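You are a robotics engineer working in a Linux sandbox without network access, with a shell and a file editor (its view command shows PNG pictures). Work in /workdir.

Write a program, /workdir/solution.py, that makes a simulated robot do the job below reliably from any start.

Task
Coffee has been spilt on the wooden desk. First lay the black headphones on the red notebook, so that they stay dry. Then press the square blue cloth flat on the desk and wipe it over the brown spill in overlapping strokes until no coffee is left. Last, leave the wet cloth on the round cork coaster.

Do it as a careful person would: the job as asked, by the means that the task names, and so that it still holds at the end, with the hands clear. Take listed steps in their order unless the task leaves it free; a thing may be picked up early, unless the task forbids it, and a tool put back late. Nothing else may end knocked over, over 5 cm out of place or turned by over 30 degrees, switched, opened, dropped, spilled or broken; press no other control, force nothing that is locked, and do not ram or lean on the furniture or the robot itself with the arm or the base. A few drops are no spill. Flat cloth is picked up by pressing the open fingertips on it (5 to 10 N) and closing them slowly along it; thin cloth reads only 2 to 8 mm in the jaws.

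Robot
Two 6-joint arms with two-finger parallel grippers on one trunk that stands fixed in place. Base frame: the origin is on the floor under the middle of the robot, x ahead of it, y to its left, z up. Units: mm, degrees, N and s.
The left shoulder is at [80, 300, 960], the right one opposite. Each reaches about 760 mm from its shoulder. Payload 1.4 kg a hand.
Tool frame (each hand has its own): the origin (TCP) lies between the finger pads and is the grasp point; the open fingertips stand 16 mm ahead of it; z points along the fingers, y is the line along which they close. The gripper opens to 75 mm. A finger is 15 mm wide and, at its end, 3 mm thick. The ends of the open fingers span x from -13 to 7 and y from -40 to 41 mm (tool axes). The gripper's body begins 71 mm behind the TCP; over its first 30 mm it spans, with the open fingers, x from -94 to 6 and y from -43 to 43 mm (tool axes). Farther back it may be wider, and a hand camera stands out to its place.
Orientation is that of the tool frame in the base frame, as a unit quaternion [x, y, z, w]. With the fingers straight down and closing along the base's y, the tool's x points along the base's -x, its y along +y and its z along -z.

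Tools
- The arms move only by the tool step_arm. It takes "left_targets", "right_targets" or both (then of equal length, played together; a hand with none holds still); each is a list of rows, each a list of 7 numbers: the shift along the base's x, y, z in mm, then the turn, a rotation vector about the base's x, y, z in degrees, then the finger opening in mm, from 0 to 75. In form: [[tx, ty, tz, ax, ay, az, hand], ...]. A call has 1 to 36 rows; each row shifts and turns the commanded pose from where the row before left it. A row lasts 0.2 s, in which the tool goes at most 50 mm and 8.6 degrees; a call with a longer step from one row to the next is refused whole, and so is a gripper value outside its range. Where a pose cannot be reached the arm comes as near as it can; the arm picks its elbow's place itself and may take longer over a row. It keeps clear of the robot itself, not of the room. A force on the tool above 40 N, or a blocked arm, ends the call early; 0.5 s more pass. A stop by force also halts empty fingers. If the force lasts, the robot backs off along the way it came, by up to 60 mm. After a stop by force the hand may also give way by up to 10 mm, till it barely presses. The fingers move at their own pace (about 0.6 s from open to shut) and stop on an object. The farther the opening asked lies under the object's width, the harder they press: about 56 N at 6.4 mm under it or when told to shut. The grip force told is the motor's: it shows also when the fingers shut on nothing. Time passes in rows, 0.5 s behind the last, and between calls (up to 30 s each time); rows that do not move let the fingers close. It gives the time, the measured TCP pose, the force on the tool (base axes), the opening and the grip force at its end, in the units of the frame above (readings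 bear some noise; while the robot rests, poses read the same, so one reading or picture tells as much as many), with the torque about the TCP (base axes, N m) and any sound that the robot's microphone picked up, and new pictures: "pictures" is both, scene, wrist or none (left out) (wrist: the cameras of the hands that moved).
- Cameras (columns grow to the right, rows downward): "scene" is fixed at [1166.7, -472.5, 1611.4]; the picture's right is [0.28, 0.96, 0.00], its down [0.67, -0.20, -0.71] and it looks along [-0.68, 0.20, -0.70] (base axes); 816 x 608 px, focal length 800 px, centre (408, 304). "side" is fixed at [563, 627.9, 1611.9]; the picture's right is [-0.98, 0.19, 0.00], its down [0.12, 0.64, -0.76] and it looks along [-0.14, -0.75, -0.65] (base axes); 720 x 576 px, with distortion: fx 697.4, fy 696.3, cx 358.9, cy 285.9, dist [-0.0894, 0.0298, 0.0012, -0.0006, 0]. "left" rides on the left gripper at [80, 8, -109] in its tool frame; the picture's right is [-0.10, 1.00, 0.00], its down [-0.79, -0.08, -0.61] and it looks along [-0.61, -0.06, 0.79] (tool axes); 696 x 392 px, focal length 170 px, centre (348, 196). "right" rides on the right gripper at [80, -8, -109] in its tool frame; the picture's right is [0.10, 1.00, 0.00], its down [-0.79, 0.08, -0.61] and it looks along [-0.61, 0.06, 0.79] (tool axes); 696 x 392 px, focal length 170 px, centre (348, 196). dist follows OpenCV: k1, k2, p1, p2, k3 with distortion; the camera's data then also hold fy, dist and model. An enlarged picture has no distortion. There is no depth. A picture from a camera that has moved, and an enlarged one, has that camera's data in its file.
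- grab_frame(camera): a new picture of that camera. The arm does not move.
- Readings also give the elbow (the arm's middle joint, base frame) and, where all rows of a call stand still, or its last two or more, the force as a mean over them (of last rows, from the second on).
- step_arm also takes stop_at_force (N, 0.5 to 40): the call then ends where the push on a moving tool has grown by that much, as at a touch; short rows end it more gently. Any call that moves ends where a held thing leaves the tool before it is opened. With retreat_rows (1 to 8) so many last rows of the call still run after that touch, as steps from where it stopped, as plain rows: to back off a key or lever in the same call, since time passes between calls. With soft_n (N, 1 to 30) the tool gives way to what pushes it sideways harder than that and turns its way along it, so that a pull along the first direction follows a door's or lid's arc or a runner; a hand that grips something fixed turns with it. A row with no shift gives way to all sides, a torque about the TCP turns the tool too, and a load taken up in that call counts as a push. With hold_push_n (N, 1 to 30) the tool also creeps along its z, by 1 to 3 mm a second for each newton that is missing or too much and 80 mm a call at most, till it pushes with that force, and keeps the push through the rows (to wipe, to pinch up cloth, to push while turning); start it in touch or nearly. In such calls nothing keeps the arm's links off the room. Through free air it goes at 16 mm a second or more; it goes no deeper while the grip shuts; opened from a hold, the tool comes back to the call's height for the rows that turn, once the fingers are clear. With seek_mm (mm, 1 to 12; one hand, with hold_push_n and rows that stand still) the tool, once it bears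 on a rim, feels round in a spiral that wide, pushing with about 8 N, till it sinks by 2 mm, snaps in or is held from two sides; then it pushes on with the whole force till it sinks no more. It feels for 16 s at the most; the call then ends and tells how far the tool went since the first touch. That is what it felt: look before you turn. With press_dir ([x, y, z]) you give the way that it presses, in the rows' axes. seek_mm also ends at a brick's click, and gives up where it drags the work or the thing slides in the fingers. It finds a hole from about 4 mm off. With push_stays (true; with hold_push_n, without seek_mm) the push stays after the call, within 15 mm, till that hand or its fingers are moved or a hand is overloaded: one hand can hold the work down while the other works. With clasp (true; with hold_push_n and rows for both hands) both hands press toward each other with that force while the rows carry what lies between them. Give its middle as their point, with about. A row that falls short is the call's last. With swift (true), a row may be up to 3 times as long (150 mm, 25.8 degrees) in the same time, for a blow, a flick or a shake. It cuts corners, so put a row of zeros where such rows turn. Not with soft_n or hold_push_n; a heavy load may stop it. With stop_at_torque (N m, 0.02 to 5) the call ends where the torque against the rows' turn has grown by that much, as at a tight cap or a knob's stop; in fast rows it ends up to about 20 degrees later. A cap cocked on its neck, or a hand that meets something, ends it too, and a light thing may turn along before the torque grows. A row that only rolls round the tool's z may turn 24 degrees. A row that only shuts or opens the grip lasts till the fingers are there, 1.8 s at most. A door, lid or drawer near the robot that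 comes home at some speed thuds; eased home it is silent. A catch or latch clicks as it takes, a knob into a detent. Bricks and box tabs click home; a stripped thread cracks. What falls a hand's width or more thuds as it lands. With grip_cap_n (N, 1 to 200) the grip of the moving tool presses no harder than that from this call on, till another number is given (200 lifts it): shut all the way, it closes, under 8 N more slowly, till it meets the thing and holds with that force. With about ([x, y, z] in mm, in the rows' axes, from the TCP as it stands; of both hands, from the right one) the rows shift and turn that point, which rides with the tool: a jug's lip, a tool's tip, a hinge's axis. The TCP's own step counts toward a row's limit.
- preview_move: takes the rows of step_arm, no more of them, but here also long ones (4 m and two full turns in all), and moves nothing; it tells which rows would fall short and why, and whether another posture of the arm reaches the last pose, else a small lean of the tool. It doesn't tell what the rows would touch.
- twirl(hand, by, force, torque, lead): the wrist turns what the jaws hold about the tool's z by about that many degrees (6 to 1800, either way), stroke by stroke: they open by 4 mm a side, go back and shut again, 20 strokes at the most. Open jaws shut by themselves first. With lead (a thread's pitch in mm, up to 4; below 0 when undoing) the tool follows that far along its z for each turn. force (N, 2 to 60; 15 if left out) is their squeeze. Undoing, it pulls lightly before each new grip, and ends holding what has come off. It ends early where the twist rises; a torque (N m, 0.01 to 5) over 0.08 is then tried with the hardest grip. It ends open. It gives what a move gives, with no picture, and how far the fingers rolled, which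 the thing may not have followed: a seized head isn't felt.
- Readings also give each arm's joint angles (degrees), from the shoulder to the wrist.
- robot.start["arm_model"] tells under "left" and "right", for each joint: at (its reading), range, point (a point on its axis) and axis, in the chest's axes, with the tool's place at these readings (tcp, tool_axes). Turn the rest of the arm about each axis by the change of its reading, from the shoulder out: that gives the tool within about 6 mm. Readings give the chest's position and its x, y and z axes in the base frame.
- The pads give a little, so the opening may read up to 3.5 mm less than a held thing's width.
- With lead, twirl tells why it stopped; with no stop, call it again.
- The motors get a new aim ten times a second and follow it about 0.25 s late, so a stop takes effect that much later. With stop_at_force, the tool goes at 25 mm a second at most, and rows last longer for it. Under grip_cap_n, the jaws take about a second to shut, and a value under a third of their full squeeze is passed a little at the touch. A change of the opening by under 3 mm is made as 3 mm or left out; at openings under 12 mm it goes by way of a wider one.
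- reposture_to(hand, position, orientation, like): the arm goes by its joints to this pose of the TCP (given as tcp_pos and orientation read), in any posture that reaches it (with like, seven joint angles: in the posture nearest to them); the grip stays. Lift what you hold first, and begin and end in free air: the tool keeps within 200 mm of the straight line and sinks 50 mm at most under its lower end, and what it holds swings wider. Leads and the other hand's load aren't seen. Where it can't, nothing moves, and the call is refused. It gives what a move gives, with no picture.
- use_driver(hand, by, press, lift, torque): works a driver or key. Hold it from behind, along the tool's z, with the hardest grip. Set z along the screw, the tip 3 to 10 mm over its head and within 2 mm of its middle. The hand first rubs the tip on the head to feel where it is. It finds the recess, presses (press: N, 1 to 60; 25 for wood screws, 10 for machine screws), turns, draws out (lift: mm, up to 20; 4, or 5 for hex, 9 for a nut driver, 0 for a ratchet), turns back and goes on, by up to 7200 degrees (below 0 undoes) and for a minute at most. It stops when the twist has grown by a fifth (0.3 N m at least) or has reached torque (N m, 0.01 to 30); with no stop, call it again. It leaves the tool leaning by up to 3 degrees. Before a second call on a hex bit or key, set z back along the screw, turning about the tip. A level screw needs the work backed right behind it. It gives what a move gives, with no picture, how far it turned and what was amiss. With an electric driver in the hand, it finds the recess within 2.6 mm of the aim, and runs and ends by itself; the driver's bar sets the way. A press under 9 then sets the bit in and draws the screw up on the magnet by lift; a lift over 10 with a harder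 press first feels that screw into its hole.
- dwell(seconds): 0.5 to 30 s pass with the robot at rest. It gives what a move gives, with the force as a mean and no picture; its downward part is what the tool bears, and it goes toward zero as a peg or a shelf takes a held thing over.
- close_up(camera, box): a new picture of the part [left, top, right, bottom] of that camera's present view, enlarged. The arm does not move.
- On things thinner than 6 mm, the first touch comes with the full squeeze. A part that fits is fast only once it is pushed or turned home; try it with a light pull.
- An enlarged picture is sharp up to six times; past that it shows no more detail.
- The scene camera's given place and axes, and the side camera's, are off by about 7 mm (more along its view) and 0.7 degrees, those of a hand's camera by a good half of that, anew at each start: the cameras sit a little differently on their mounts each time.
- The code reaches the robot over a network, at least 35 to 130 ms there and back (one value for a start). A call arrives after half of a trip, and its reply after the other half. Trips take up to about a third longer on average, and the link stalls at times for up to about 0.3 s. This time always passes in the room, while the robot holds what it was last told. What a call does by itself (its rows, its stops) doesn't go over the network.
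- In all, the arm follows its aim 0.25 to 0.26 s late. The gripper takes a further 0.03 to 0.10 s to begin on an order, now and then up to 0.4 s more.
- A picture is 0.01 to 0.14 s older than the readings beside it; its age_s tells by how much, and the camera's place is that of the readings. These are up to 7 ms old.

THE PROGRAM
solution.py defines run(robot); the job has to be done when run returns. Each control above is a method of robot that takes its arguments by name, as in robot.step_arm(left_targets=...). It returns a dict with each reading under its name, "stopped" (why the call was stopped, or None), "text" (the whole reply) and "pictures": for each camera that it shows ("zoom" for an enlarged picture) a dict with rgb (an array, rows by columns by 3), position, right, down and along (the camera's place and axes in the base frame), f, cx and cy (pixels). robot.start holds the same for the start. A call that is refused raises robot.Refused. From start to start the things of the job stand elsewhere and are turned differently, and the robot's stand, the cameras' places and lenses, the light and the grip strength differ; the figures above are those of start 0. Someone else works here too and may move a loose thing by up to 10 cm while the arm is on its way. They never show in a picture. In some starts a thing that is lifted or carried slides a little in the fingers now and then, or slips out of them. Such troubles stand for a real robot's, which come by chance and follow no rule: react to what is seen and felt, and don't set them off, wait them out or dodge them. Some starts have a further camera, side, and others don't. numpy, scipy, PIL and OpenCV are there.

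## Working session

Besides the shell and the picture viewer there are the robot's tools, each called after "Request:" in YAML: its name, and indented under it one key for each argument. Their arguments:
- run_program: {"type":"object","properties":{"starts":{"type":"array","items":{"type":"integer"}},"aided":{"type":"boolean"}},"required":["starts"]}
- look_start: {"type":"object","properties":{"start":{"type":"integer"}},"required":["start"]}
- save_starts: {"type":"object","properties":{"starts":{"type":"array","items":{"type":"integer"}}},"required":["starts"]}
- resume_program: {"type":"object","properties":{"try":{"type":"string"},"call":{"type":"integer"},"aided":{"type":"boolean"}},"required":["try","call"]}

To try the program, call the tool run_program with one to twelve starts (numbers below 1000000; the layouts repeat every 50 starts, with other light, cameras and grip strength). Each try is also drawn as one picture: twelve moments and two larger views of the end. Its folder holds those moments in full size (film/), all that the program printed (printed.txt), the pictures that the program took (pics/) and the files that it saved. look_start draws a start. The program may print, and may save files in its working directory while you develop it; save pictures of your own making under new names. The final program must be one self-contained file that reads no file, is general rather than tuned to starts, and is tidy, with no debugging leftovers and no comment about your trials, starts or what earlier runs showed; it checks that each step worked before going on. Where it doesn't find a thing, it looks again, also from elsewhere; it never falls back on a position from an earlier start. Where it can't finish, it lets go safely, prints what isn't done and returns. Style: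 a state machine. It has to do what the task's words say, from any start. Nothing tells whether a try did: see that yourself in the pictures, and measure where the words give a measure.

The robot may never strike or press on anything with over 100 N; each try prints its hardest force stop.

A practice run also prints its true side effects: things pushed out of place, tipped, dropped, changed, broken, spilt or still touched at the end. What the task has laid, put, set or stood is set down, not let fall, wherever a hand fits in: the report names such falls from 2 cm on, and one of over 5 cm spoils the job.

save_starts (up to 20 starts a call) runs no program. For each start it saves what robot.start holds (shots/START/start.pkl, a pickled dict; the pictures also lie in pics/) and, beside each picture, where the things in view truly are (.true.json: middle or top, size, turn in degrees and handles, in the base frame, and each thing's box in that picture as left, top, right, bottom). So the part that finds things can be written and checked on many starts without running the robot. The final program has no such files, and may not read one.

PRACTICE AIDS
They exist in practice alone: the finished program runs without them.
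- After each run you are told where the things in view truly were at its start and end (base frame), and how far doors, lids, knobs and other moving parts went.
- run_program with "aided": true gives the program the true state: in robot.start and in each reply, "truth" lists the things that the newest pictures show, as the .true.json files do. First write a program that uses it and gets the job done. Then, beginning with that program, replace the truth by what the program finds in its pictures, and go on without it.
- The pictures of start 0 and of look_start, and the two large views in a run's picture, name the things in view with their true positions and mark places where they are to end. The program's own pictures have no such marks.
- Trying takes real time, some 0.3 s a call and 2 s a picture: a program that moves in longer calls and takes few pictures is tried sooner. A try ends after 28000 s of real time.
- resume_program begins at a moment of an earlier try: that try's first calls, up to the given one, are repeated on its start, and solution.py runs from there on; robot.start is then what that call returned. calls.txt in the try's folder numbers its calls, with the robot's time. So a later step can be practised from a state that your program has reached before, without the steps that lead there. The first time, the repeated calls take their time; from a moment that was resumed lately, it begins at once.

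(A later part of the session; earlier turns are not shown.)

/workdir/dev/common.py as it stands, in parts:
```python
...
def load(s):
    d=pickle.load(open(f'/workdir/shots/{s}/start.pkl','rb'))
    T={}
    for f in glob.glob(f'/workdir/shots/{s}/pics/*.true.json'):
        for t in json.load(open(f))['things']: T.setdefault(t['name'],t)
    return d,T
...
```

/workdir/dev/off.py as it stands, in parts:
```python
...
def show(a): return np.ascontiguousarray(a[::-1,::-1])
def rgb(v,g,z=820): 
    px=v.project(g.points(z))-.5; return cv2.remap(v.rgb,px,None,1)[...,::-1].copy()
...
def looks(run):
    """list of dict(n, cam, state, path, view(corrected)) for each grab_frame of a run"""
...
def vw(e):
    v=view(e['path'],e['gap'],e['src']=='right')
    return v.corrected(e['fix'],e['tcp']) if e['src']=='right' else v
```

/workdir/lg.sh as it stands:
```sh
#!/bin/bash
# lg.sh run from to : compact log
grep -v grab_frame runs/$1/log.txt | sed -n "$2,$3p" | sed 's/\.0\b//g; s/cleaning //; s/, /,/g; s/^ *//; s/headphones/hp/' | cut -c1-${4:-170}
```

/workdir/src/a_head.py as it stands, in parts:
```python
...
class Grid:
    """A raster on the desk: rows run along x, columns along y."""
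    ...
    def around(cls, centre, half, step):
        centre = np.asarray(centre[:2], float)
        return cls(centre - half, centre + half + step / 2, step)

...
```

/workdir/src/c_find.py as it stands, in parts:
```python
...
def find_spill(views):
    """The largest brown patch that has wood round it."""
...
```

```bash
cd /workdir; cat src/e_job.py
```

```text
# ---------------------------------------------------------------- the job

class Unfinished(Exception):
    """The job cannot be taken further."""


LEFT_WAY = (np.array([290.0, 310.0, 995.0]), np.array([180.0, 490.0, 995.0]))
RIGHT_REST = (np.array([190.0, -490.0, 1000.0]), fingers_down(0))
LOOKOUTS = (
    (np.array([360.0, -460.0, 1050.0]), fingers_down(0, 16, 0)),
    (np.array([440.0, -110.0, 1005.0]), fingers_down(-60, 9, 25)),
    (np.array([330.0, 0.0, 1030.0]), fingers_down(45, 18, 45)),
    (np.array([500.0, -460.0, 1000.0]), fingers_down(70, 12, -20)),
)
BAND_OPENING = 58.0
CLOTH_OPENING = 50.0
PINCH_PUSH = 7.0
WIPE_PUSH = 4.5
TOUCH = DESK + FINGERTIP + 2
HANGING = DESK + 185.0
MOST_VISITS = 6


@dataclass
class Grip:
    """A pose of the hand at the crown of the headphones' band."""
    position: np.ndarray
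    tool: np.ndarray
    tilt: float
    side: float
    heading: float

    def hover(self):
        return self.position - 90 * self.tool[:, 2]


class Job:
    """A state machine: each state is a method that does one step and returns the next state."""

    def __init__(self, robot):
        self.robot = robot
        self.arm, self.other = Arm(robot, "right"), Arm(robot, "left")
        self.grain = self.headphones = self.notebook = self.cloth = self.coaster = None
        self.spill = self.coffee = self.grip = None
        self.to_do = {"headphones": "the headphones are not on the notebook",
                      "coffee": "the coffee is not wiped up",
                      "cloth": "the cloth is not on the coaster"}

    def run(self):
        state, visits = self.survey, {}
        try:
            while state:
                visits[state] = visits.get(state, 0) + 1
                if visits[state] > MOST_VISITS:
                    raise Unfinished(f"the step '{state.__name__}' keeps failing")
                try:
                    state = state()
                except (Blocked, self.robot.Refused) as trouble:
                    print(f"{state.__name__}: {trouble}")
                    state = self.recover
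        except Unfinished as reason:
            print(f"Giving up: {reason}.")
            self.withdraw()
        print("Not done: " + "; ".join(self.to_do.values()) + "." if self.to_do else "The job is done.")

    # -- looking

    def scene(self):
        return View(self.robot.grab_frame(camera="scene")["pictures"]["scene"])

    def look(self):
        """A picture from the wrist, placed in the desk frame; it also brings the arm's fix up to date."""
        arm = self.arm
        view = View(self.robot.grab_frame(camera=arm.hand)["pictures"][arm.hand])
        view.hide_gripper(arm.read_tcp, arm.read_tool, arm.gap)
        for guess in (arm.fix, np.zeros(6)):
            fix = self.grain.locate(view, arm.read_tcp, guess)
            if fix is not None:
                arm.fix = fix
                break
        return view.corrected(arm.fix, arm.read_tcp)

    def seek(self, name, finder, views):
        """Finds a thing in the views at hand, or else from one lookout after another."""
        found = finder(views)
        for lookout in LOOKOUTS:
            if found:
                break
            self.arm.travel(*lookout, opening=75.0)
            found = finder([self.scene(), self.look()])
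        if not found:
            raise Unfinished(f"the {name} cannot be seen")
        return found

    def floor_under(self, place):
        outside = cv2.pointPolygonTest(self.notebook.points.astype(np.float32), tuple(map(float, place)), False) < 0
        return DESK if outside else NOTEBOOK_TOP

    def spot_headphones(self, views, near=None):
        found = find_headphones(views, DESK + 6, near)
        return found and (find_headphones(views, self.floor_under(found.centre), found.centre) or found)

    # -- states: getting ready

    def survey(self):
        for place in LEFT_WAY:
            self.other.move(place, within=80.0)
        self.arm.go(*RIGHT_REST, within=40.0)
        self.grain = Grain(self.scene())
        self.arm.go(*LOOKOUTS[0], within=40.0)
        views = [self.grain.view, self.look()]
        self.notebook = self.seek("notebook", find_notebook, views)
        self.spill = self.seek("coffee", find_spill, views)
        self.coffee = self.spill.points
        self.cloth = self.seek("cloth", find_cloth, views)
        self.coaster = self.seek("coaster", find_coaster, views)
        self.headphones = self.seek("headphones", self.spot_headphones, views)
        return self.grasp_headphones

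    def recover(self):
        self.let_go()
        if self.headphones is None:
            return self.survey
        return self.check_headphones if "headphones" in self.to_do else self.check_all

    def let_go(self):
        """Sets down whatever the fingers hold, opens them and lifts the hand."""
        arm = self.arm
        if arm.opening == 0 and arm.gap > 0.8:
            low = at_height(arm.tcp, DESK + 32)
            if arm.tcp[2] > low[2]:
                arm.move(low, within=40.0, pace=8.0, stop_at_force=12)
        arm.set_fingers(max(arm.opening, CLOTH_OPENING), 10)
        arm.rise(DESK + 130, pace=15.0)

    def withdraw(self):
        try:
            self.let_go()
            self.arm.travel(*RIGHT_REST, within=60.0)
        except (Blocked, self.robot.Refused) as trouble:
            print(f"The hand could not be drawn back: {trouble}")

    # -- states: the headphones

    def band_grip(self, centre, heading, side, floor):
        """The most upright grip on the band of headphones that lie so, or None if it is out of reach."""
        crown = at_height(centre + turned(BAND_CENTRE - [BAND_RADIUS, 0], heading), floor + 29)
        yaw, outward = wrapped(heading + side), self.arm.outward(crown)
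        tilt = self.arm.least_tilt([crown + 5 * UP, crown + 35 * UP], yaw, outward)
        if tilt is None:
            return None
        return Grip(crown + 0.15 * tilt * UP, fingers_down(yaw, tilt, outward), tilt, side, heading)

    def laying_grip(self, side):
        """The grip that has the headphones on the middle of the notebook, little tilted and little turned."""
        outward = self.arm.outward(self.notebook.centre)
        grips = [self.band_grip(self.notebook.centre, outward + turn, side, NOTEBOOK_TOP)
                 for turn in (-30, -20, -10, 0, 10, 20)]
        return min(filter(None, grips), default=None,
                   key=lambda grip: grip.tilt + 0.25 * abs(wrapped(grip.heading - self.headphones.heading)))

    def picking_grip(self, sides):
        found = self.headphones
        grips = filter(None, (self.band_grip(found.centre, found.heading, side, self.floor_under(found.centre))
                              for side in sides))
        if len(sides) == 1:
            return next(grips, None)
        pairs = [(pick, lay) for pick in grips if (lay := self.laying_grip(pick.side))]
        return min(pairs, key=lambda pair: pair[0].tilt + 1.5 * pair[1].tilt, default=[None])[0]

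    def grasp_headphones(self):
        arm, grip = self.arm, self.picking_grip((90, -90))
        for _ in range(4):
            if grip is None:
                raise Unfinished("the headphones or the notebook are out of reach")
            arm.travel(grip.hover(), grip.tool, opening=BAND_OPENING)
            self.headphones = self.seek("headphones", self.spot_headphones, [self.look()])
            grip = self.picking_grip((grip.side,)) or self.picking_grip((90, -90))
            if grip and np.linalg.norm(grip.hover() - arm.tcp) < 45:
                break
        else:
            return self.check_headphones
        arm.go(grip.position - 45 * grip.tool[:, 2], grip.tool, within=7.0, pace=15.0)
        again = self.spot_headphones([self.look()], self.headphones.centre)
        if again and distance(again.centre, self.headphones.centre) > 18:
            arm.rise(DESK + 120)
            return self.check_headphones
        if arm.move(grip.position, grip.tool, within=5.0, pace=5.0, stop_at_force=16):
            arm.set_fingers(0.0, 12)
            if self.holds_band():
                self.grip = grip
                return self.lay_headphones
        self.let_go()
        return self.check_headphones

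    def holds_band(self):
        return self.arm.opening == 0 and 4.0 < self.arm.gap < 20.0

    def lay_headphones(self):
        arm, grip = self.arm, self.laying_grip(self.grip.side)
        if grip is None:
            raise Blocked("the notebook is out of reach")
        lift = UP * (18.0 if min(grip.tilt, self.grip.tilt) > 8 else 30.0)
        carried = arm.move(at_height(self.grip.position, grip.position[2]) + lift, self.grip.tool, within=9.0, pace=8.0)
        for _ in range(4):
            carried = carried and arm.move(grip.position + lift, grip.tool, within=9.0, pace=16.0)
            if not (carried and self.holds_band()):
                return self.recover
            self.notebook = find_notebook([self.look(), self.scene()], self.notebook.centre) or self.notebook
            grip = self.band_grip(self.notebook.centre, grip.heading, grip.side, NOTEBOOK_TOP) or \
                self.laying_grip(grip.side)
            if grip is None:
                raise Blocked("the notebook is out of reach")
            if distance(grip.position, arm.tcp) < 20:
                break
        arm.move(grip.position - 2 * UP, grip.tool, within=6.0, pace=4.0, stop_at_force=16)
        for opening in (12, 15, 18, 22, 26, 32, 42):
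            arm.set_fingers(opening, 1)
        arm.rise(DESK + 135, pace=12.0)
        return self.check_headphones

    def headphones_lie_well(self):
        """Their middle is near the notebook's, and both cups stand on the cover."""
        found, outline = self.headphones, self.notebook.points.astype(np.float32)
        feet = [found.centre + turned(middle, found.heading) for middle, _ in CUPS]
        return distance(found.centre, self.notebook.centre) < 28 and \
            all(cv2.pointPolygonTest(outline, tuple(map(float, foot)), True) > 3 for foot in feet)

    def check_headphones(self):
        views = [self.look(), self.scene()]
        self.notebook = self.seek("notebook", find_notebook, views)
        self.headphones = self.spot_headphones(views[:1]) or self.seek("headphones", self.spot_headphones, views)
        if not self.headphones_lie_well():
            return self.grasp_headphones
        self.to_do.pop("headphones", None)
        return self.take_cloth_to_wipe if "coffee" in self.to_do else self.check_all

    # -- states: the cloth

    def pinch_pose(self, place):
        """An orientation for pinching in which both fingertips are equally high."""
        reach = [at_height(place, TOUCH - 20), at_height(place, TOUCH + 30)]
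        outward = self.arm.outward(place)
        choices = [(tilt + 0.2 * abs(yaw - outward - 40), yaw, tilt) for yaw in outward + np.array([0, 20, 40, 60])
                   if (tilt := self.arm.least_tilt(reach, yaw, yaw)) is not None]
        if not choices:
            raise Unfinished("the cloth is out of reach")
        _, yaw, tilt = min(choices)
        return fingers_down(yaw, tilt, yaw)

    def pinch_place(self, offset):
        """The place near this offset from the cloth's middle where both open fingers come down on cloth."""
        grid, points = Grid.around(self.cloth.centre, 210.0, 3.0), self.cloth.points
        covered = np.zeros(grid.x.shape, np.uint8)
        cells = np.clip(np.round((points - grid.low) / grid.step).astype(int), 0, len(covered) - 1)
        covered[tuple(cells.T)] = 1
        depth = cv2.distanceTransform(grid.morph(covered, cv2.MORPH_CLOSE, 6).astype(np.uint8), cv2.DIST_L2, 3) * 3
        return grid.peak(5 * np.minimum(depth, 48) - grid.distance_from(self.cloth.centre + offset))[0]

    def pinch_cloth(self, offset):
        """Presses the open fingertips on the cloth and closes them along it; True if they hold it."""
        arm = self.arm
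        place = self.pinch_place(offset)
        for _ in range(4):
            tool = self.pinch_pose(place)
            arm.travel(at_height(place, TOUCH) - 110 * tool[:, 2], tool, opening=CLOTH_OPENING)
            self.cloth = self.seek("cloth", find_cloth, [self.look(), self.scene()])
            place = self.pinch_place(offset)
            if distance(place, arm.tcp + 110 * tool[:, 2]) < 35:
                break
        else:
            return False
        tool = self.pinch_pose(place)
        arm.go(at_height(place, TOUCH + 35), tool, within=7.0, pace=20.0)
        self.look()
        arm.move(at_height(place, TOUCH + 4), tool, within=6.0, pace=8.0)
        arm.play(arm.rows(count=6), hold_push_n=PINCH_PUSH, **arm.PRESS)
        arm.set_fingers(0.0, 12, hold_push_n=PINCH_PUSH, **arm.PRESS)
        if self.holds_cloth():
            return True
        self.let_go()
        return False

    def holds_cloth(self):
        return self.arm.opening == 0 and self.arm.gap > 0.8

    def take_cloth_to_wipe(self):
        return self.wipe if self.pinch_cloth(np.array([35.0, -25.0])) else self.take_cloth_to_wipe

    def kept_clear(self, place):
        """The place, moved toward the robot till the fingers there are clear of notebook and headphones."""
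        outline = self.notebook.points.astype(np.float32)
        band = self.headphones.centre + turned(BAND_CENTRE, self.headphones.heading)
        x, y = map(float, place)
        while cv2.pointPolygonTest(outline, (x, y), True) > -38 or distance((x, y), band) < BAND_RADIUS + 48:
            x -= 2.0
        return np.array([x, y])

    def wipe(self):
        arm = self.arm
        low, high = np.percentile(self.coffee, [1, 99], axis=0)
        middle = (low + high) / 2
        lanes = np.linspace(min(low[0] + 12, middle[0] - 12), max(high[0] - 15, middle[0] + 12),
                            max(2, int(np.ceil((high[0] - low[0] - 27) / 28)) + 1))
        ends = (low[1] - 12, high[1] + 20)
        aside = np.array([self.spill.centre[0] - 15, self.spill.centre[1] + 205])
        outward = arm.outward(middle)
        yaw = np.clip(bearing(-arm.tool[:, 0]), outward + 20, outward + 70)
        corners = [at_height((lanes[-1], y), TOUCH - 20) for y in (ends[0] - 25, ends[1] + 25)]
        tilt = arm.least_tilt(corners + [at_height(aside + [0, 20], TOUCH - 20)], yaw, outward, least=6)
        if tilt is None:
            raise Unfinished("the coffee is out of reach")
        rubber = Rubber(arm, fingers_down(yaw, tilt, outward), self.kept_clear)
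        strokes = [(lanes[0], ends[1] + 50)]
        for number, lane in enumerate([*lanes, *lanes[::-1], *lanes]):
            strokes.append((lane, ends[number % 2]))
        for number, end in enumerate(strokes + [aside]):
            if not (rubber.rub_to(end) and self.holds_cloth()):
                break
            if number == 0:
                self.look()
        self.let_go()
        return self.check_desk

    def coffee_left(self, views):
        grid, stained, seen = find_traces(views, self.spill.centre)
        stained &= grid.distance_from(self.coaster.centre) > COASTER_RADIUS + 15
        patches = grid.blobs(stained, 25)
        hidden = (grid.distance_from(self.spill.centre) < 45) & ~seen
        if hidden.sum() * grid.step ** 2 > 1500:
            return self.spill.points
        return grid.places(np.any(patches, 0)) if patches else None

    def inspect_desk(self):
        """Looks straight down on the place of the spill."""
        self.arm.travel(*self.arm.upright(at_height(self.spill.centre + [10, 0], DESK + 150), 20), opening=75.0)
        views = [self.look(), self.scene()]
        self.coffee = self.coffee_left(views)
        self.cloth = self.seek("cloth", find_cloth, views)
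        return views

    def check_desk(self):
        views = self.inspect_desk()
        if self.coffee is not None:
            return self.take_cloth_to_wipe
        self.to_do.pop("coffee", None)
        self.coaster = self.seek("coaster", find_coaster, views)
        return self.put_cloth_away

    def carry_cloth(self, place, height=HANGING, **options):
        arm = self.arm
        return arm.move(*arm.upright(at_height(place, height), arm.outward(place) / 2), **options) and \
            self.holds_cloth()

    def put_cloth_away(self):
        arm = self.arm
        if not self.pinch_cloth(np.zeros(2)):
            return self.put_cloth_away
        lane = min(self.spill.centre[0] - 50, arm.tcp[0])
        way = [(arm.tcp[0] - 30, arm.tcp[1]), (min(lane, self.coaster.centre[0]), self.coaster.centre[1] + 130)]
        if distance(arm.tcp, self.coaster.centre) < 150:
            way = [arm.tcp]
        if not all(self.carry_cloth(place, within=25.0, pace=18.0) for place in way):
            return self.recover
        for _ in range(4):
            self.coaster = find_coaster([self.look(), self.scene()]) or self.coaster
            if distance(arm.tcp, self.coaster.centre) < 15:
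                break
            if not self.carry_cloth(self.coaster.centre, within=8.0, pace=12.0):
                return self.recover
        if not self.carry_cloth(self.coaster.centre, COASTER_TOP + FINGERTIP + 10, within=8.0, pace=8.0):
            return self.recover
        self.let_go()
        return self.check_all

    def check_all(self):
        near = [self.look(), self.scene()]
        views = self.inspect_desk()
        self.cloth = find_cloth(near) or self.cloth
        self.coaster = find_coaster(near + views) or self.coaster
        self.to_do.pop("cloth", None)
        if self.coffee is not None:
            self.to_do["coffee"] = "the coffee is not wiped up"
        else:
            self.to_do.pop("coffee", None)
        if distance(self.cloth.centre, self.coaster.centre) > 25:
            self.to_do["cloth"] = "the cloth is not on the coaster"
        if "coffee" in self.to_do:
            return self.take_cloth_to_wipe
        if "cloth" in self.to_do:
            return self.put_cloth_away
        self.arm.travel(*RIGHT_REST, within=60.0)
        return None


class Rubber:
    """Slides the pressed cloth over the desk, making up for how far friction bends the soft arm."""
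    LAG = 18.0

    def __init__(self, arm, tool, kept_clear):
        self.arm, self.kept_clear = arm, kept_clear
        self.turn = rotation_vector(tool @ arm.tool.T)
        self.aim, self.drift = arm.tcp[:2], 12.0

    def rub_to(self, end):
        """One stroke along y in the end's lane; False if it was stopped."""
        arm, start, rows = self.arm, self.arm.tcp[:2], []
        first = self.turn.any()
        lag = np.sign(end[1] - start[1]) * self.LAG
        for part in np.linspace(0, 1, int(abs(end[1] - start[1]) / 10) + 2)[1:]:
            lane = start[0] + (end[0] - start[0]) * (part if first else min(1.0, 4 * part))
            place = self.kept_clear((lane, start[1] + (end[1] - start[1]) * part))
            aim = place + [-self.drift, lag * min(1.0, 4 * part)]
            rows.append(aim - self.aim)
            self.aim = aim
        rows = [row for shift in rows for row in arm.rows([*shift, 0], self.turn / len(rows), pace=16.0)]
        self.turn = np.zeros(3)
        done = arm.play(rows, hold_push_n=WIPE_PUSH, **arm.PRESS)
        self.drift += 0.6 * (np.clip(arm.tcp[0] - self.aim[0], -15, 50) - self.drift)
        return done and not arm.fell_short


def run(robot):
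    Job(robot).run()
```

```bash
cd /workdir; cat dev/off.py; cat dev/m.py; ls runs; ls runs/009_start21 runs/009_start21/pics | head -80
```

```text
import sys,json,glob,cv2,numpy as np,os
np.set_printoptions(suppress=True,precision=1,linewidth=170)
ns={'__name__':'sol'}
import types; M=types.ModuleType('sol'); sys.modules['sol']=M
exec('\n'.join(open(f).read() for f in sorted(glob.glob('/workdir/src/[a-y]_*.py'))),M.__dict__)
globals().update({k:v for k,v in M.__dict__.items() if not k.startswith('__')})
from common import loadpic,tile,load
CAM_T=np.array([80,-8,-108.3]); CAM_AX=np.array([[0.10,1,0],[-0.79,0.08,-0.61],[-0.61,0.06,0.79]])
u,_,vt=np.linalg.svd(CAM_AX); CAM_AX=u@vt
def view(path,gap=75,wrist=None):
    p=loadpic(path); v=View(p)
    if wrist or (wrist is None and 'right' in path):
        v.tool=v.axes.T@CAM_AX; v.tcp=v.origin-v.tool@CAM_T; v.hide_gripper(v.tcp,v.tool,gap)
    return v
def show(a): return np.ascontiguousarray(a[::-1,::-1])
def rgb(v,g,z=820): 
    px=v.project(g.points(z))-.5; return cv2.remap(v.rgb,px,None,1)[...,::-1].copy()
def classes(t):
    o=np.zeros(t.seen.shape+(3,),'u1'); o[t.seen]=(255,255,255); o[t.wood]=(120,180,220); o[t.black>.5]=(70,70,70); o[t.cloth]=(255,100,0); o[t.notebook]=(0,0,255); o[t.coffee]=(0,200,0); return o
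S7=[0,1,3,8,10,14,18,20,22,25,26,29]
def reg(path,ref,gap=75,wrist=None,fix=None):
    v=view(path,gap,wrist); G=Grain(ref); G.support=None; x=G.locate(v,v.tcp,np.zeros(6) if fix is None else fix)
    return (v.corrected(x,v.tcp) if x is not None else v),x,G.support
def truth(s):
    import pickle
    return load(s%50)[1]
def looks(run):
    """list of dict(n, cam, state, path, view(corrected)) for each grab_frame of a run"""
    d=f'/workdir/runs/{run}/'; meta=json.load(open(d+'meta.json')); out=[]; state=None; fix=np.zeros(6)
    files={c:[f for f in sorted(glob.glob(d+f'pics/*_{c}.png')) if '000_' not in f] for c in('right','scene','zoom')}
    for l in open(d+'log.txt'):
        w=l.split()
        if w and w[0]=='STATE': state=w[1]
        if len(w)>2 and w[1] in('grab_frame','close_up'):
            cam='zoom' if w[1]=='close_up' else w[2].strip("[]',"); m=meta[w[0]]; e=dict(n=int(w[0]),cam=cam,state=state,path=files[cam].pop(0),gap=m['gap'],tcp=np.array(m['tcp']))
            if m.get('fix'): fix=np.array(m['fix'])
            e['fix']=fix; e['src']=w[2].strip("[]',"); out.append(e)
    return out
def vw(e):
    v=view(e['path'],e['gap'],e['src']=='right')
    return v.corrected(e['fix'],e['tcp']) if e['src']=='right' else v
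import sys,cv2,numpy as np,glob
# montage: m.py ncols width gamma files...
n=int(sys.argv[1]); w=int(sys.argv[2]); g=float(sys.argv[3]); ims=[]
for f in sys.argv[4:]:
    im=cv2.imread(f); im=(255*(im/255.)**g).astype(np.uint8)
    im=cv2.resize(im,(w,int(im.shape[0]*w/im.shape[1])),interpolation=cv2.INTER_AREA)
    cv2.putText(im,(f.split('/')[1][4:].replace('start','s') if f.startswith('runs') else '')+' '+f.split('/')[-1][:-4],(4,16),0,.5,(0,255,255),1)
    ims.append(im)
while len(ims)%n: ims.append(ims[-1]*0)
rows=[]
for i in range(0,len(ims),n):
    h=max(x.shape[0] for x in ims[i:i+n])
    rows.append(np.hstack([np.pad(x,((0,h-x.shape[0]),(0,0),(0,0))) for x in ims[i:i+n]]))
cv2.imwrite('/workdir/out/a.png',np.vstack(rows))
003_start23
004_start23
005_start13
005_start21
005_start27
006_start11
006_start13
006_start16
006_start19
006_start7
006_start9
007_start0
007_start1
007_start10
007_start14
007_start18
007_start20
007_start22
007_start25
007_start26
007_start29
007_start3
007_start8
008_start16
008_start21
008_start26
009_start16
009_start21
009_start26
runs/009_start21:
calls.txt
film
film.png
log.txt
meta.json
pics
printed.txt
solution.py

runs/009_start21/pics:
000_left.json
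000_left.png
000_right.json
000_right.png
000_scene.json
000_scene.png
000_side.json
000_side.png
004_scene.json
004_scene.png
006_right.json
006_right.png
008_scene.json
008_scene.png
009_right.json
009_right.png
011_scene.json
011_scene.png
012_right.json
012_right.png
014_right.json
014_right.png
017_right.json
017_right.png
027_right.json
027_right.png
028_scene.json
028_scene.png
030_right.json
030_right.png
032_right.json
032_right.png
042_right.json
042_right.png
043_scene.json
043_scene.png
055_right.json
055_right.png
056_scene.json
056_scene.png
060_right.json
060_right.png
061_scene.json
061_scene.png
063_right.json
063_right.png
070_right.json
070_right.png
091_right.json
091_right.png
092_scene.json
092_scene.png
095_right.json
095_right.png
096_scene.json
096_scene.png
098_right.json
098_right.png
104_right.json
104_right.png
115_right.json
115_right.png
116_scene.json
116_scene.png
118_right.json
118_right.png
119_scene.json
119_scene.png
121_right.json
```

```bash
cd /workdir; ./lg.sh 009_start21 1 400 | tail -60
```

```text
127 t=226.5 n=3 d=[-26,58,-4] o=50 -> [430,-77,951] yaw=62 lean=[4.1,0.2] F=[-1,-1,1] gap=50.1  
TEXT right hand out of reach,approached as far as the arm can: row 1 (row 1: joint 4 at its end (1 is at the shoulder); short by 11 mm and 3 degrees) | stops so far: 1
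STATE recover
128 t=229.1 n=10 d=[0,0,0] o=50 -> [430,-77,951] yaw=62 lean=[4.1,0.2] F=[0,0,0] gap=50.1  
TEXT stops so far: 1
STATE check_all
fix [-1,-1.1,3.2,2.6,-23.1,0.9] (86,100)
131 t=231.3 n=7 d=[50,-124,20] o=75 -> [482,-201,960] yaw=21 lean=[10.7,3.3] F=[8,3,3] gap=74.9  
TEXT stops so far: 1
fix [-1.3,-0.7,3.2,-0.3,-22.1,0.1] (180,199)
coffee_left 66 cells [684.6,-58.6]..[704.1,-46.6]
find_cloth: [372.9,-4.2] h=0 s=30537.00
find_cloth: [370.7,-5.7] h=0 s=30051.00
find_coaster: [386,-598] h=0 s=1.17
STATE take_cloth_to_wipe
134 t=234.4 n=9 d=[-72,171,-11] o=50 -> [426,-78,958] yaw=61 lean=[3.3,2.4] F=[-11,-8,-5] gap=55.9  
TEXT right hand out of reach,approached as far as the arm can: row 7 (row 7: joint 4 at its end (1 is at the shoulder); short by 11 mm and 3 degrees) | stops so far: 1
135 t=235.7 n=3 d=[-19,49,-10] o=50 -> [422,-72,954] yaw=64 lean=[2.6,2] F=[-4,-5,-2] gap=49.9  
TEXT right hand out of reach,approached as far as the arm can: row 1 (row 1: joint 4 at its end (1 is at the shoulder); short by 9 mm and 3 degrees) | stops so far: 1
136 t=236.5 n=3 d=[-15,43,-6] o=50 -> [418,-65,953] yaw=66 lean=[2.7,2] F=[3,2,2] gap=49.9  
TEXT right hand out of reach,approached as far as the arm can: row 1 (row 1: joint 4 at its end (1 is at the shoulder); short by 8 mm and 2 degrees) | stops so far: 1
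137 t=237.3 n=2 d=[-12,35,-5] o=50 -> [415,-62,949] yaw=68 lean=[2.1,1.7] F=[-10,-10,-5] gap=49.9  
TEXT right hand out of reach,approached as far as the arm can: row 1 (row 1: joint 4 at its end (1 is at the shoulder); short by 14 mm and 5 degrees) | stops so far: 1
STATE recover
138 t=239.9 n=10 d=[0,0,0] o=50 -> [416,-62,949] yaw=68 lean=[2.2,1.8] F=[-5,-5,-2] gap=49.9  
TEXT stops so far: 1
STATE check_all
fix [-0.8,-1.1,3.2,3.1,-23.2,1] (82,93)
141 t=242.1 n=7 d=[65,-139,20] o=75 -> [483,-198,961] yaw=21 lean=[10.7,3.7] F=[2,2,0] gap=74.9  
TEXT stops so far: 1
fix [-1.2,-0.7,3.2,-0.5,-21,0.1] (180,202)
coffee_left 94 cells [414.6,-432.1]..[704.1,-45.1]
find_cloth: [372.4,-4.5] h=0 s=30537.00
find_cloth: [371.7,-7.5] h=0 s=29727.00
find_coaster: [386,-598] h=0 s=1.19
STATE take_cloth_to_wipe
144 t=245 n=9 d=[-71,165,-13] o=50 -> [428,-81,961] yaw=61 lean=[4,2.4] F=[2,1,1] gap=55.4  
TEXT right hand out of reach,approached as far as the arm can: row 7 (row 7: joint 4 at its end (1 is at the shoulder); short by 10 mm and 3 degrees) | stops so far: 1
145 t=246.3 n=3 d=[-21,49,-13] o=50 -> [424,-73,956] yaw=64 lean=[3.4,2.1] F=[1,1,1] gap=50.4  
TEXT right hand out of reach,approached as far as the arm can: row 1 (row 1: joint 4 at its end (1 is at the shoulder); short by 9 mm and 3 degrees) | stops so far: 1
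146 t=247.1 n=3 d=[-16,41,-8] o=50 -> [421,-68,955] yaw=66 lean=[2.9,2.1] F=[-6,-5,-3] gap=50.4  
TEXT right hand out of reach,approached as far as the arm can: row 1 (row 1: joint 4 at its end (1 is at the shoulder); short by 8 mm and 3 degrees) | stops so far: 1
147 t=247.8 n=2 d=[-13,36,-7] o=50 -> [418,-64,953] yaw=67 lean=[2.9,2.1] F=[1,0,1] gap=50.4  
TEXT right hand out of reach,approached as far as the arm can: row 1 (row 1: joint 4 at its end (1 is at the shoulder); short by 15 mm and 5 degrees) | stops so far: 1
STATE recover
148 t=250.4 n=10 d=[0,0,0] o=50 -> [418,-64,953] yaw=67 lean=[2.9,2.1] F=[1,0,2] gap=50.4  
TEXT stops so far: 1
STATE check_all
fix [-1.3,-1.4,3,2.6,-22.1,0.1] (86,96)
151 t=252.9 n=7 d=[62,-138,17] o=75 -> [482,-200,961] yaw=21 lean=[11.3,3.3] F=[-3,0,-2] gap=75  
TEXT stops so far: 1
fix [-1.1,-0.8,3.3,-0.5,-21.5,0.3] (173,206)
coffee_left 68 cells [684.6,-58.6]..[704.1,-46.6]
find_cloth: [372.7,-4.1] h=0 s=30618.00
find_cloth: [372.1,-7.3] h=0 s=29628.00
find_coaster: [386,-600] h=0 s=1.22
154 t=256.3 n=10 d=[0,0,0] o=75 -> [479,-200,962] yaw=21 lean=[10.8,3.5] F=[3,2,1] gap=75  
TEXT stops so far: 1
155 t=259.2 n=12 d=[-289,-290,38] o=75 -> [192,-491,1003] yaw=-0 lean=[1.2,0.2] F=[1,1,-1] gap=75  
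TEXT stops so far: 1
```

```bash
cd /workdir; ./lg.sh 009_start21 1 400 | grep -v "^TEXT stops" | tail -85 | head -40; python - <<'E'
import pickle
s=pickle.load(open('shots/21/start.pkl','rb')) if __import__('os').path.exists('shots/21/start.pkl') else None
print(s['arm_model']['right'])
E
grep -n "joint" runs/009_start21/calls.txt | head -3; head -c 1500 runs/009_start21/calls.txt
```

```text
110 t=196.5 n=14 d=[-13,-128,0] o=0 -> [604,-52,849] yaw=69 lean=[44.8,21] F=[7,8,8] gap=2.3 [4.5] 
TRUE cloth [583,11,829] z=849 open=0.4
111 t=198.7 n=8 d=[43,78,0] o=0 -> [647,-18,848] yaw=63 lean=[45.4,14.4] F=[-6,-7,8] gap=2.3 [4.5] 
TRUE cloth [616,16,828] z=848 open=0.46
112 t=201.3 n=10 d=[-50,-79,0] o=0 -> [603,-62,849] yaw=69 lean=[45.5,19.9] F=[8,5,9] gap=2.3 [4.5] 
TRUE cloth [586,-6,829] z=851 open=0.41
113 t=203.4 n=8 d=[19,78,0] o=0 -> [620,-17,848] yaw=63 lean=[45.8,14.5] F=[-2,-6,7] gap=2.3 [4.5] 
TRUE cloth [594,15,827] z=848 open=0.49
114 t=205.6 n=8 d=[-24,-78,0] o=0 -> [592,-54,848] yaw=69 lean=[45,20.5] F=[5,6,9] gap=2.3 [4.5] 
TRUE cloth [575,-3,829] z=851 open=0.42
115 t=208.1 n=9 d=[50,78,0] o=0 -> [640,-18,848] yaw=63 lean=[45.2,14.5] F=[-9,-9,9] gap=2.3 [4.5] 
TRUE cloth [611,12,827] z=847 open=0.5
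116 t=211.5 n=14 d=[-183,13,0] o=0 -> [466,18,847] yaw=63 lean=[45.6,17.7] F=[2,-5,12] gap=2.3 [4.5] 
TRUE cloth [479,36,827] z=845 open=0.54
117 t=214.3 n=10 d=[0,0,0] o=50 -> [471,14,856] yaw=61 lean=[47.8,15] F=[1,-1,10] gap=49.4  
TRUE cloth [478,40,826] z=843 open=0.58
118 t=216.6 n=9 d=[-112,-35,65] o=50 -> [325,-24,861] yaw=58 lean=[41,16.2] F=[3,5,1] gap=50.1  
TRUE cloth [375,21,823] z=839 open=0.81
119 t=218.2 n=5 d=[35,3,60] o=50 -> [340,-38,895] yaw=59 lean=[44.8,13.4] F=[1,0,-4] gap=50.1  
TRUE cloth [373,19,823] z=839 open=0.8
120 t=219.4 n=3 d=[20,17,26] o=50 -> [360,-19,925] yaw=60 lean=[47.9,14.9] F=[1,-2,1] gap=50.1  
STATE check_desk
121 t=221.6 n=8 d=[124,-183,45] o=75 -> [487,-202,978] yaw=22 lean=[9.6,-0.8] F=[-7,-2,-2] gap=75  
fix [-1.2,-0.6,3.2,-0.3,-21.6,1] (167,186)
coffee_left 62 cells [684.6,-58.6]..[704.1,-46.6]
find_cloth: [374.1,-4.7] h=0 s=30033.00
STATE take_cloth_to_wipe
124 t=223.7 n=9 d=[-77,158,-15] o=50 -> [444,-101,953] yaw=53 lean=[5.4,-0.8] F=[-3,-2,0] gap=58  
TEXT right hand out of reach,approached as far as the arm can: row 6 (row 6: joint 4 at its end (1 is at the shoulder); short by 20 mm and 6 degrees) | stops so far: 1
125 t=224.9 n=4 d=[-34,73,-5] o=50 -> [441,-95,952] yaw=55 lean=[4.8,-0.5] F=[-6,-4,-3] gap=50.1  
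TEXT right hand out of reach,approached as far as the arm can: row 1 (row 1: joint 4 at its end (1 is at the shoulder); short by 10 mm and 3 degrees) | stops so far: 1
126 t=225.7 n=4 d=[-30,66,-4] o=50 -> [436,-86,952] yaw=58 lean=[4.4,-0.3] F=[-3,-2,-1] gap=50.1  
TEXT right hand out of reach,approached as far as the arm can: row 1 (row 1: joint 4 at its end (1 is at the shoulder); short by 10 mm and 3 degrees) | stops so far: 1
127 t=226.5 n=3 d=[-26,58,-4] o=50 -> [430,-77,951] yaw=62 lean=[4.1,0.2] F=[-1,-1,1] gap=50.1  
TEXT right hand out of reach,approached as far as the arm can: row 1 (row 1: joint 4 at its end (1 is at the shoulder); short by 11 mm and 3 degrees) | stops so far: 1
STATE recover
128 t=229.1 n=10 d=[0,0,0] o=50 -> [430,-77,951] yaw=62 lean=[4.1,0.2] F=[0,0,0] gap=50.1  
STATE check_all
fix [-1,-1.1,3.2,2.6,-23.1,0.9] (86,100)
131 t=231.3 n=7 d=[50,-124,20] o=75 -> [482,-201,960] yaw=21 lean=[10.7,3.3] F=[8,3,3] gap=74.9  
{'at': [-10.0, 2.99, 0.0, 93.52, 83.45, 90.48, -10.52], 'range': [[-148.0, 173.0], [-88.0, 118.0], [0.0, 0.0], [2.0, 175.0], [-88.0, 88.0], [2.0, 178.0], [-118.0, 118.0]], 'point': [[60.0, -300.0, -40.9], [79.7, -303.4, 0.0], [79.7, -303.4, 0.0], [93.3, -305.8, 263.6], [339.7, -349.3, 295.5], [378.7, -356.2, 221.5], [339.7, -349.6, 186.2]], 'axis': [[0.0, 0.0, 1.0], [0.1737, 0.9848, 0.0], [0.0, 0.0, 0.0], [0.1737, 0.9848, 0.0], [0.1737, 0.9848, 0.0], [-0.9848, 0.1737, -0.0007], [-0.0007, -0.0084, -1.0]], 'slides': [False, False, False, False, False, False, False], 'tcp': [295.6, -351.1, 55.2], 'tool_axes': [[-1.0, -0.009, 0.0008], [-0.009, 0.9999, -0.0084], [-0.0007, -0.0084, -1.0]]}
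1 0.8 s step_arm
2 2.8 s step_arm
3 4.6 s step_arm
4 4.6 s grab_frame
5 6.4 s step_arm
6 6.5 s grab_frame
7 8.3 s step_arm
8 8.3 s grab_frame
9 8.4 s grab_frame
10 11.7 s step_arm
11 11.8 s grab_frame
12 11.9 s grab_frame
13 16.1 s step_arm
14 16.2 s grab_frame
15 18.3 s step_arm
16 18.4 s grab_frame
17 21.5 s step_arm
18 24.9 s step_arm
19 26.6 s step_arm
20 28.0 s step_arm
21 30.9 s step_arm
22 33.5 s step_arm
23 34.9 s step_arm
24 35.0 s grab_frame
25 35.1 s grab_frame
26 37.0 s step_arm
27 37.1 s grab_frame
28 39.1 s step_arm
29 39.2 s grab_frame
30 42.3 s step_arm
31 51.0 s step_arm
32 52.6 s step_arm
33 53.8 s step_arm
34 56.6 s step_arm
35 57.4 s step_arm
36 57.4 s grab_frame
37 57.6 s grab_frame
38 59.1 s step_arm
39 60.4 s step_arm
40 61.8 s step_arm
41 63.1 s step_arm
42 63.9 s step_arm
43 64.8 s step_arm
44 65.8 s step_arm
45 66.8 s step_arm
46 68.7 s step_arm
47 68.8 s grab_frame
48 69.0 s grab_frame
49 72.9 s step_arm
50 76.2 s step_arm
51 76.2 s grab_frame
52 76.4 s grab_frame
53 78.2 s step_arm
54 78.2 s grab_frame
55 80.0 s step_arm
56 81.8 s step_arm
57 85.4 s step_arm
58 89.6 s step_arm
59 89.6 s grab_frame
60 93.7 s step_arm
61 97.1 s step_arm
62 100.7 s step_arm
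63 103.8 s step_arm
64 107.2 s step_arm
65 110.8 s step_arm
66 114.1 s step_arm
67 117.7 s step_arm
68 121.3 s step_arm
69 127.5 s step_arm
70 130.2 s step_arm
71 132.4 s step_arm
72 133.8 s step_arm
73 136.3 s step_arm
74 136.3 s grab_frame
75 136.6 s grab_frame
76 139.6 s step_arm
77 140.5 s step
```

```bash
cd /workdir; ls shots/21 shots/21/pics; python -c "
import json
for t in json.load(open('shots/21/pics/000_scene.true.json'))['things'] if isinstance(json.load(open('shots/21/pics/000_scene.true.json')),dict) else json.load(open('shots/21/pics/000_scene.true.json')): print(t)
"; cat runs/009_start21/printed.txt; ls runs/006_start7/pics | head -40
```

```text
shots/21:
pics
start.pkl

shots/21/pics:
000_left.json
000_left.png
000_left.true.json
000_right.json
000_right.png
000_right.true.json
000_scene.json
000_scene.png
000_scene.true.json
000_side.json
000_side.png
000_side.true.json
{'name': 'headphones', 'centre': [721.0, -445.0, 862.0], 'size': [160.0, 204.0, 83.0], 'yaw': -90.0, 'tilt': 3, 'foot_top_z': [814.0, 910.0], 'box': [84, 287, 224, 355]}
{'name': 'notebook', 'centre': [714.0, -150.0, 826.0], 'size': [155.0, 210.0, 13.0], 'yaw': -94.0, 'tilt': 0, 'foot_top_z': [820.0, 833.0], 'box': [114, 383, 291, 502]}
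{'name': 'cleaning cloth', 'centre': [423.0, 98.0, 821.0], 'corners': [[525.0, 1.0, 821.0], [512.0, 208.0, 822.0], [313.0, 198.0, 821.0], [326.0, -9.0, 821.0]], 'top_z': 822.0, 'own_corners': [[313.0, 198.0, 821.0], [326.0, -9.0, 821.0], [525.0, 1.0, 821.0], [512.0, 208.0, 822.0]], 'lies_open': 1.0, 'box': [378, 418, 612, 595]}
{'name': 'coaster', 'centre': [380.0, -588.0, 823.0], 'size': [100.0, 100.0, 6.0], 'yaw': -138.0, 'tilt': 0, 'foot_top_z': [820.0, 826.0], 'box': [299, 237, 350, 263]}
{'name': 'usb stick', 'centre': [586.0, 215.0, 824.0], 'size': [17.0, 53.0, 8.0], 'yaw': -78.0, 'tilt': 0, 'foot_top_z': [820.0, 828.0]}
{'name': 'usb stick', 'centre': [581.0, 170.0, 824.0], 'size': [17.0, 53.0, 8.0], 'yaw': -90.0, 'tilt': 0, 'foot_top_z': [820.0, 828.0], 'box': [369, 574, 419, 605]}
{'name': 'memory card', 'centre': [585.0, 100.0, 825.0], 'size': [24.0, 32.0, 2.0], 'yaw': -96.0, 'tilt': 0, 'foot_top_z': [824.0, 826.0], 'box': [349, 529, 381, 555]}
{'name': 'memory card', 'centre': [585.0, 60.0, 825.0], 'size': [24.0, 32.0, 2.0], 'yaw': -89.0, 'tilt': 0, 'foot_top_z': [824.0, 826.0], 'box': [336, 505, 368, 530]}
{'name': 'card tray', 'centre': [585.0, 60.0, 825.0], 'size': [130.0, 70.0, 10.0], 'yaw': -90.0, 'tilt': 0, 'foot_top_z': [820.0, 830.0], 'box': [305, 469, 400, 571]}
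{'name': 'pen', 'centre': [655.0, 150.0, 825.0], 'size': [142.0, 12.0, 10.0], 'yaw': -83.0, 'tilt': 0, 'foot_top_z': [820.0, 830.0], 'box': [290, 554, 329, 608]}
{'name': 'spare windscreen', 'centre': [705.0, 260.0, 868.0], 'size': [64.0, 61.0, 95.0], 'yaw': -90.0, 'tilt': 0, 'foot_top_z': [820.0, 915.0]}
{'name': 'memory card', 'centre': [585.0, 20.0, 825.0], 'size': [24.0, 32.0, 2.0], 'yaw': -82.0, 'tilt': 0, 'foot_top_z': [824.0, 826.0], 'box': [324, 482, 355, 506]}
take_cloth_to_wipe: the arm fell short of its aim
take_cloth_to_wipe: the arm fell short of its aim
take_cloth_to_wipe: the arm fell short of its aim
Giving up: the step 'take_cloth_to_wipe' keeps failing.
Not done: the coffee is not wiped up; the cloth is not on the coaster.
survey grasp_hea lay_headp recover check_hea grasp_hea lay_headp check_hea take_clot wipe check_des take_clot wipe check_des take_clot wipe check_des take_clot recover check_all take_clot recover check_all take_clot recover check_all
000_left.json
000_left.png
000_right.json
000_right.png
000_scene.json
000_scene.png
000_side.json
000_side.png
006_right.json
006_right.png
006_scene.json
006_scene.png
008_right.json
008_right.png
008_scene.json
008_scene.png
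010_right.json
010_right.png
010_scene.json
010_scene.png
011_zoom.json
011_zoom.png
017_right.json
017_right.png
017_scene.json
017_scene.png
018_zoom.json
018_zoom.png
024_right.json
024_right.png
024_scene.json
024_scene.png
025_zoom.json
025_zoom.png
```

```bash
cd /workdir/dev; cat > t1.py <<'E'
from off import *
ims=[]
for run in ('009_start16','009_start21','009_start26'):
    L=looks(run)
    ref=vw([e for e in L if e['cam']=='scene'][0]); w0=vw([e for e in L if e['cam']=='right'][0])
    sp=find_spill([ref,w0]); g=Grid.around(sp.centre,200,1.0)
    ch=[e for e in L if e['state']=='check_desk'][:2]
    for v in (ref,vw(ch[0]),vw(ch[1])):
        im=rgb(v,g); im=(255*np.clip(im/np.percentile(im,99),0,1)**.8).astype('u1'); ims.append(show(im))
cv2.imwrite('/workdir/out/a.png',np.vstack([np.hstack(ims[i:i+3]) for i in (0,3,6)]))
E
python t1.py
```

```text
(no output)
```

View /workdir/out/a.png

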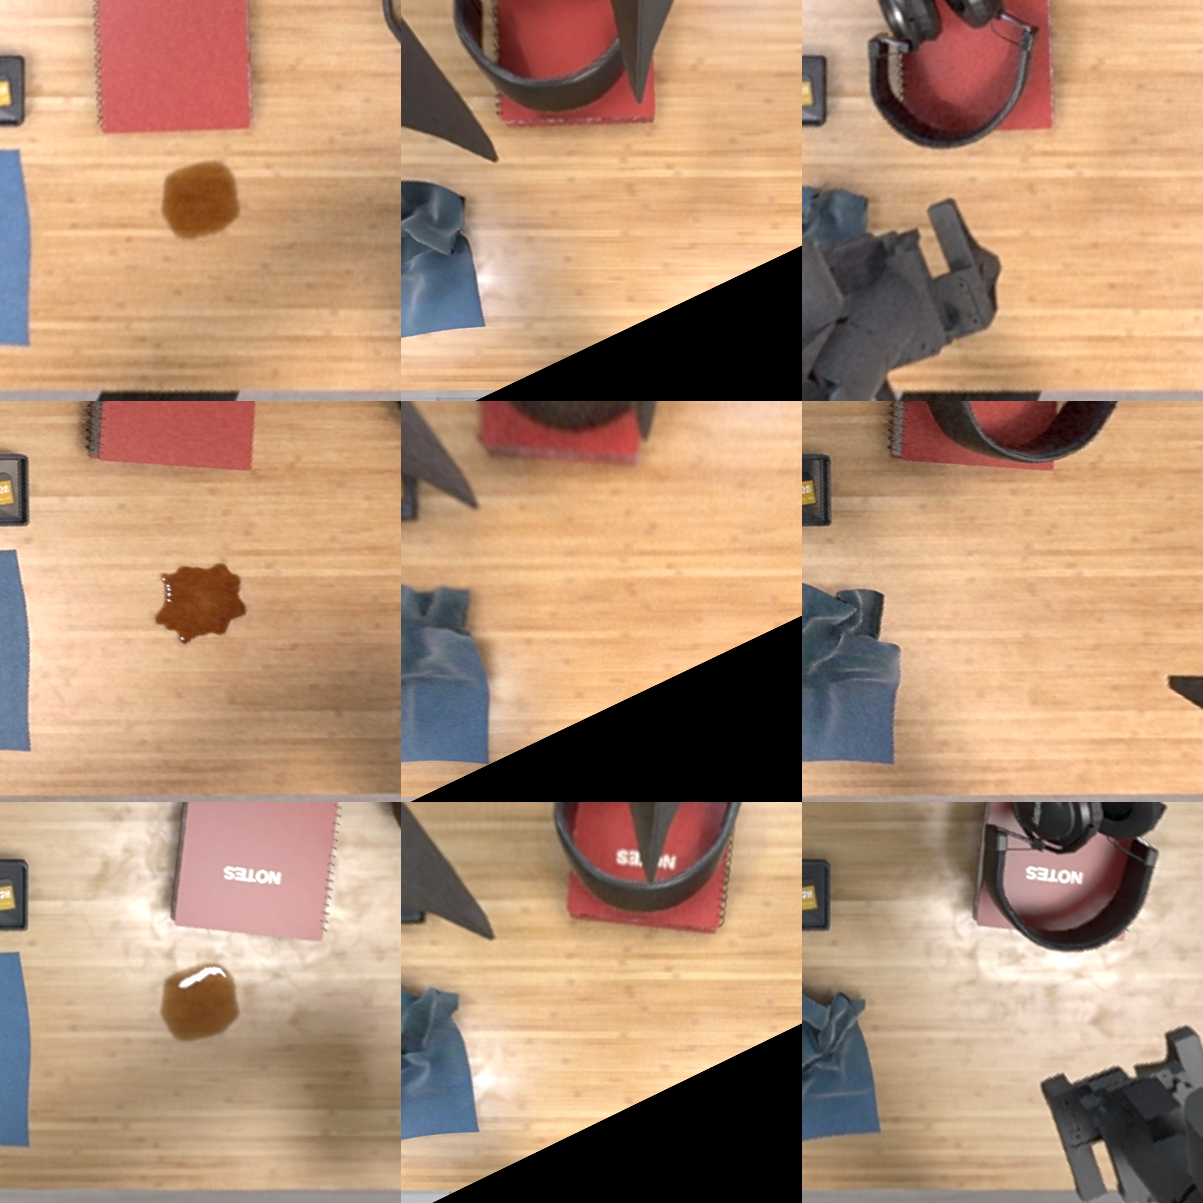

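```bash
cd /workdir; ls runs/006_start*/pics/*zoom.png | wc -l; python dev/m.py 6 260 1 $(ls runs/006_start*/pics/*zoom.png); python -c "
import cv2;print(cv2.imread('/workdir/out/a.png').shape)"; cat runs/006_start7/solution.py | sed -n '/^def run/,$p' | head -70
```

```text
18
(579, 1560, 3)
def run(robot):
    a=Arm(robot,'right'); T=a.truth
    nb=int(T['notebook']['centre'][0])
    op,off,push,v={662:(50,40,5,8),646:(75,0,5,8),602:(0,30,5,8),603:(40,40,3,8),620:(50,40,5,16),640:(75,30,8,8)}[nb]
    c=np.array(T['cleaning cloth']['centre']); sp=find_spill(robot,c); print('spill',sp,op,off,push,v)
    g=np.r_[c[:2]+[off,-20],836]
    R,t=tilted(a,g+[0,0,20],90); print('tilt',t)
    a.to([300,-100,950],pose(60),tag='via',gap=op or 75)
    a.to(g+[0,0,20],R,tag='above')
    a.to(g+[0,0,3],R,tag='near',step=10)
    P=dict(press_dir=[0,0,-1])
    a.go(a.p,n=6,tag='press',hold_push_n=7,**P)
    if op: a.go(a.p,gap=0,n=10,tag='pinch',hold_push_n=7,pictures='both',**P)
    cl(T)
    z=a.p[2]
    a.go([g[0],sp[1]+130,z],pose(90),step=12,tag='slide',hold_push_n=push,**P)
    a.go([sp[0],sp[1]-10,z],step=v,tag='onto',hold_push_n=push,pictures='both',**P); cl(T)
    a.go(a.p,n=15,tag='soak',hold_push_n=push,**P)
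    a.go([sp[0],sp[1]+170,z],step=v,tag='off',hold_push_n=push,pictures='both',**P); cl(T)
    a.zoom('scene',sp,55)
    for k in range(2):
        a.go([sp[0],sp[1]+50,z],step=v*1.5,tag='back',hold_push_n=push,**P)
        rows=[]
        for dx,dy in [(-25,50),(-25,-60),(0,-60),(0,60),(25,60),(25,-60),(0,-60)]:
            rows+=a.rows([sp[0]+dx,sp[1]+dy,z],step=v)
        a.run(rows,tag='strokes',hold_push_n=push,**P); cl(T)
        a.go([sp[0],sp[1]+170,z],step=v,tag='off',hold_push_n=push,pictures='both',**P); cl(T)
        a.zoom('scene',sp,55)
```

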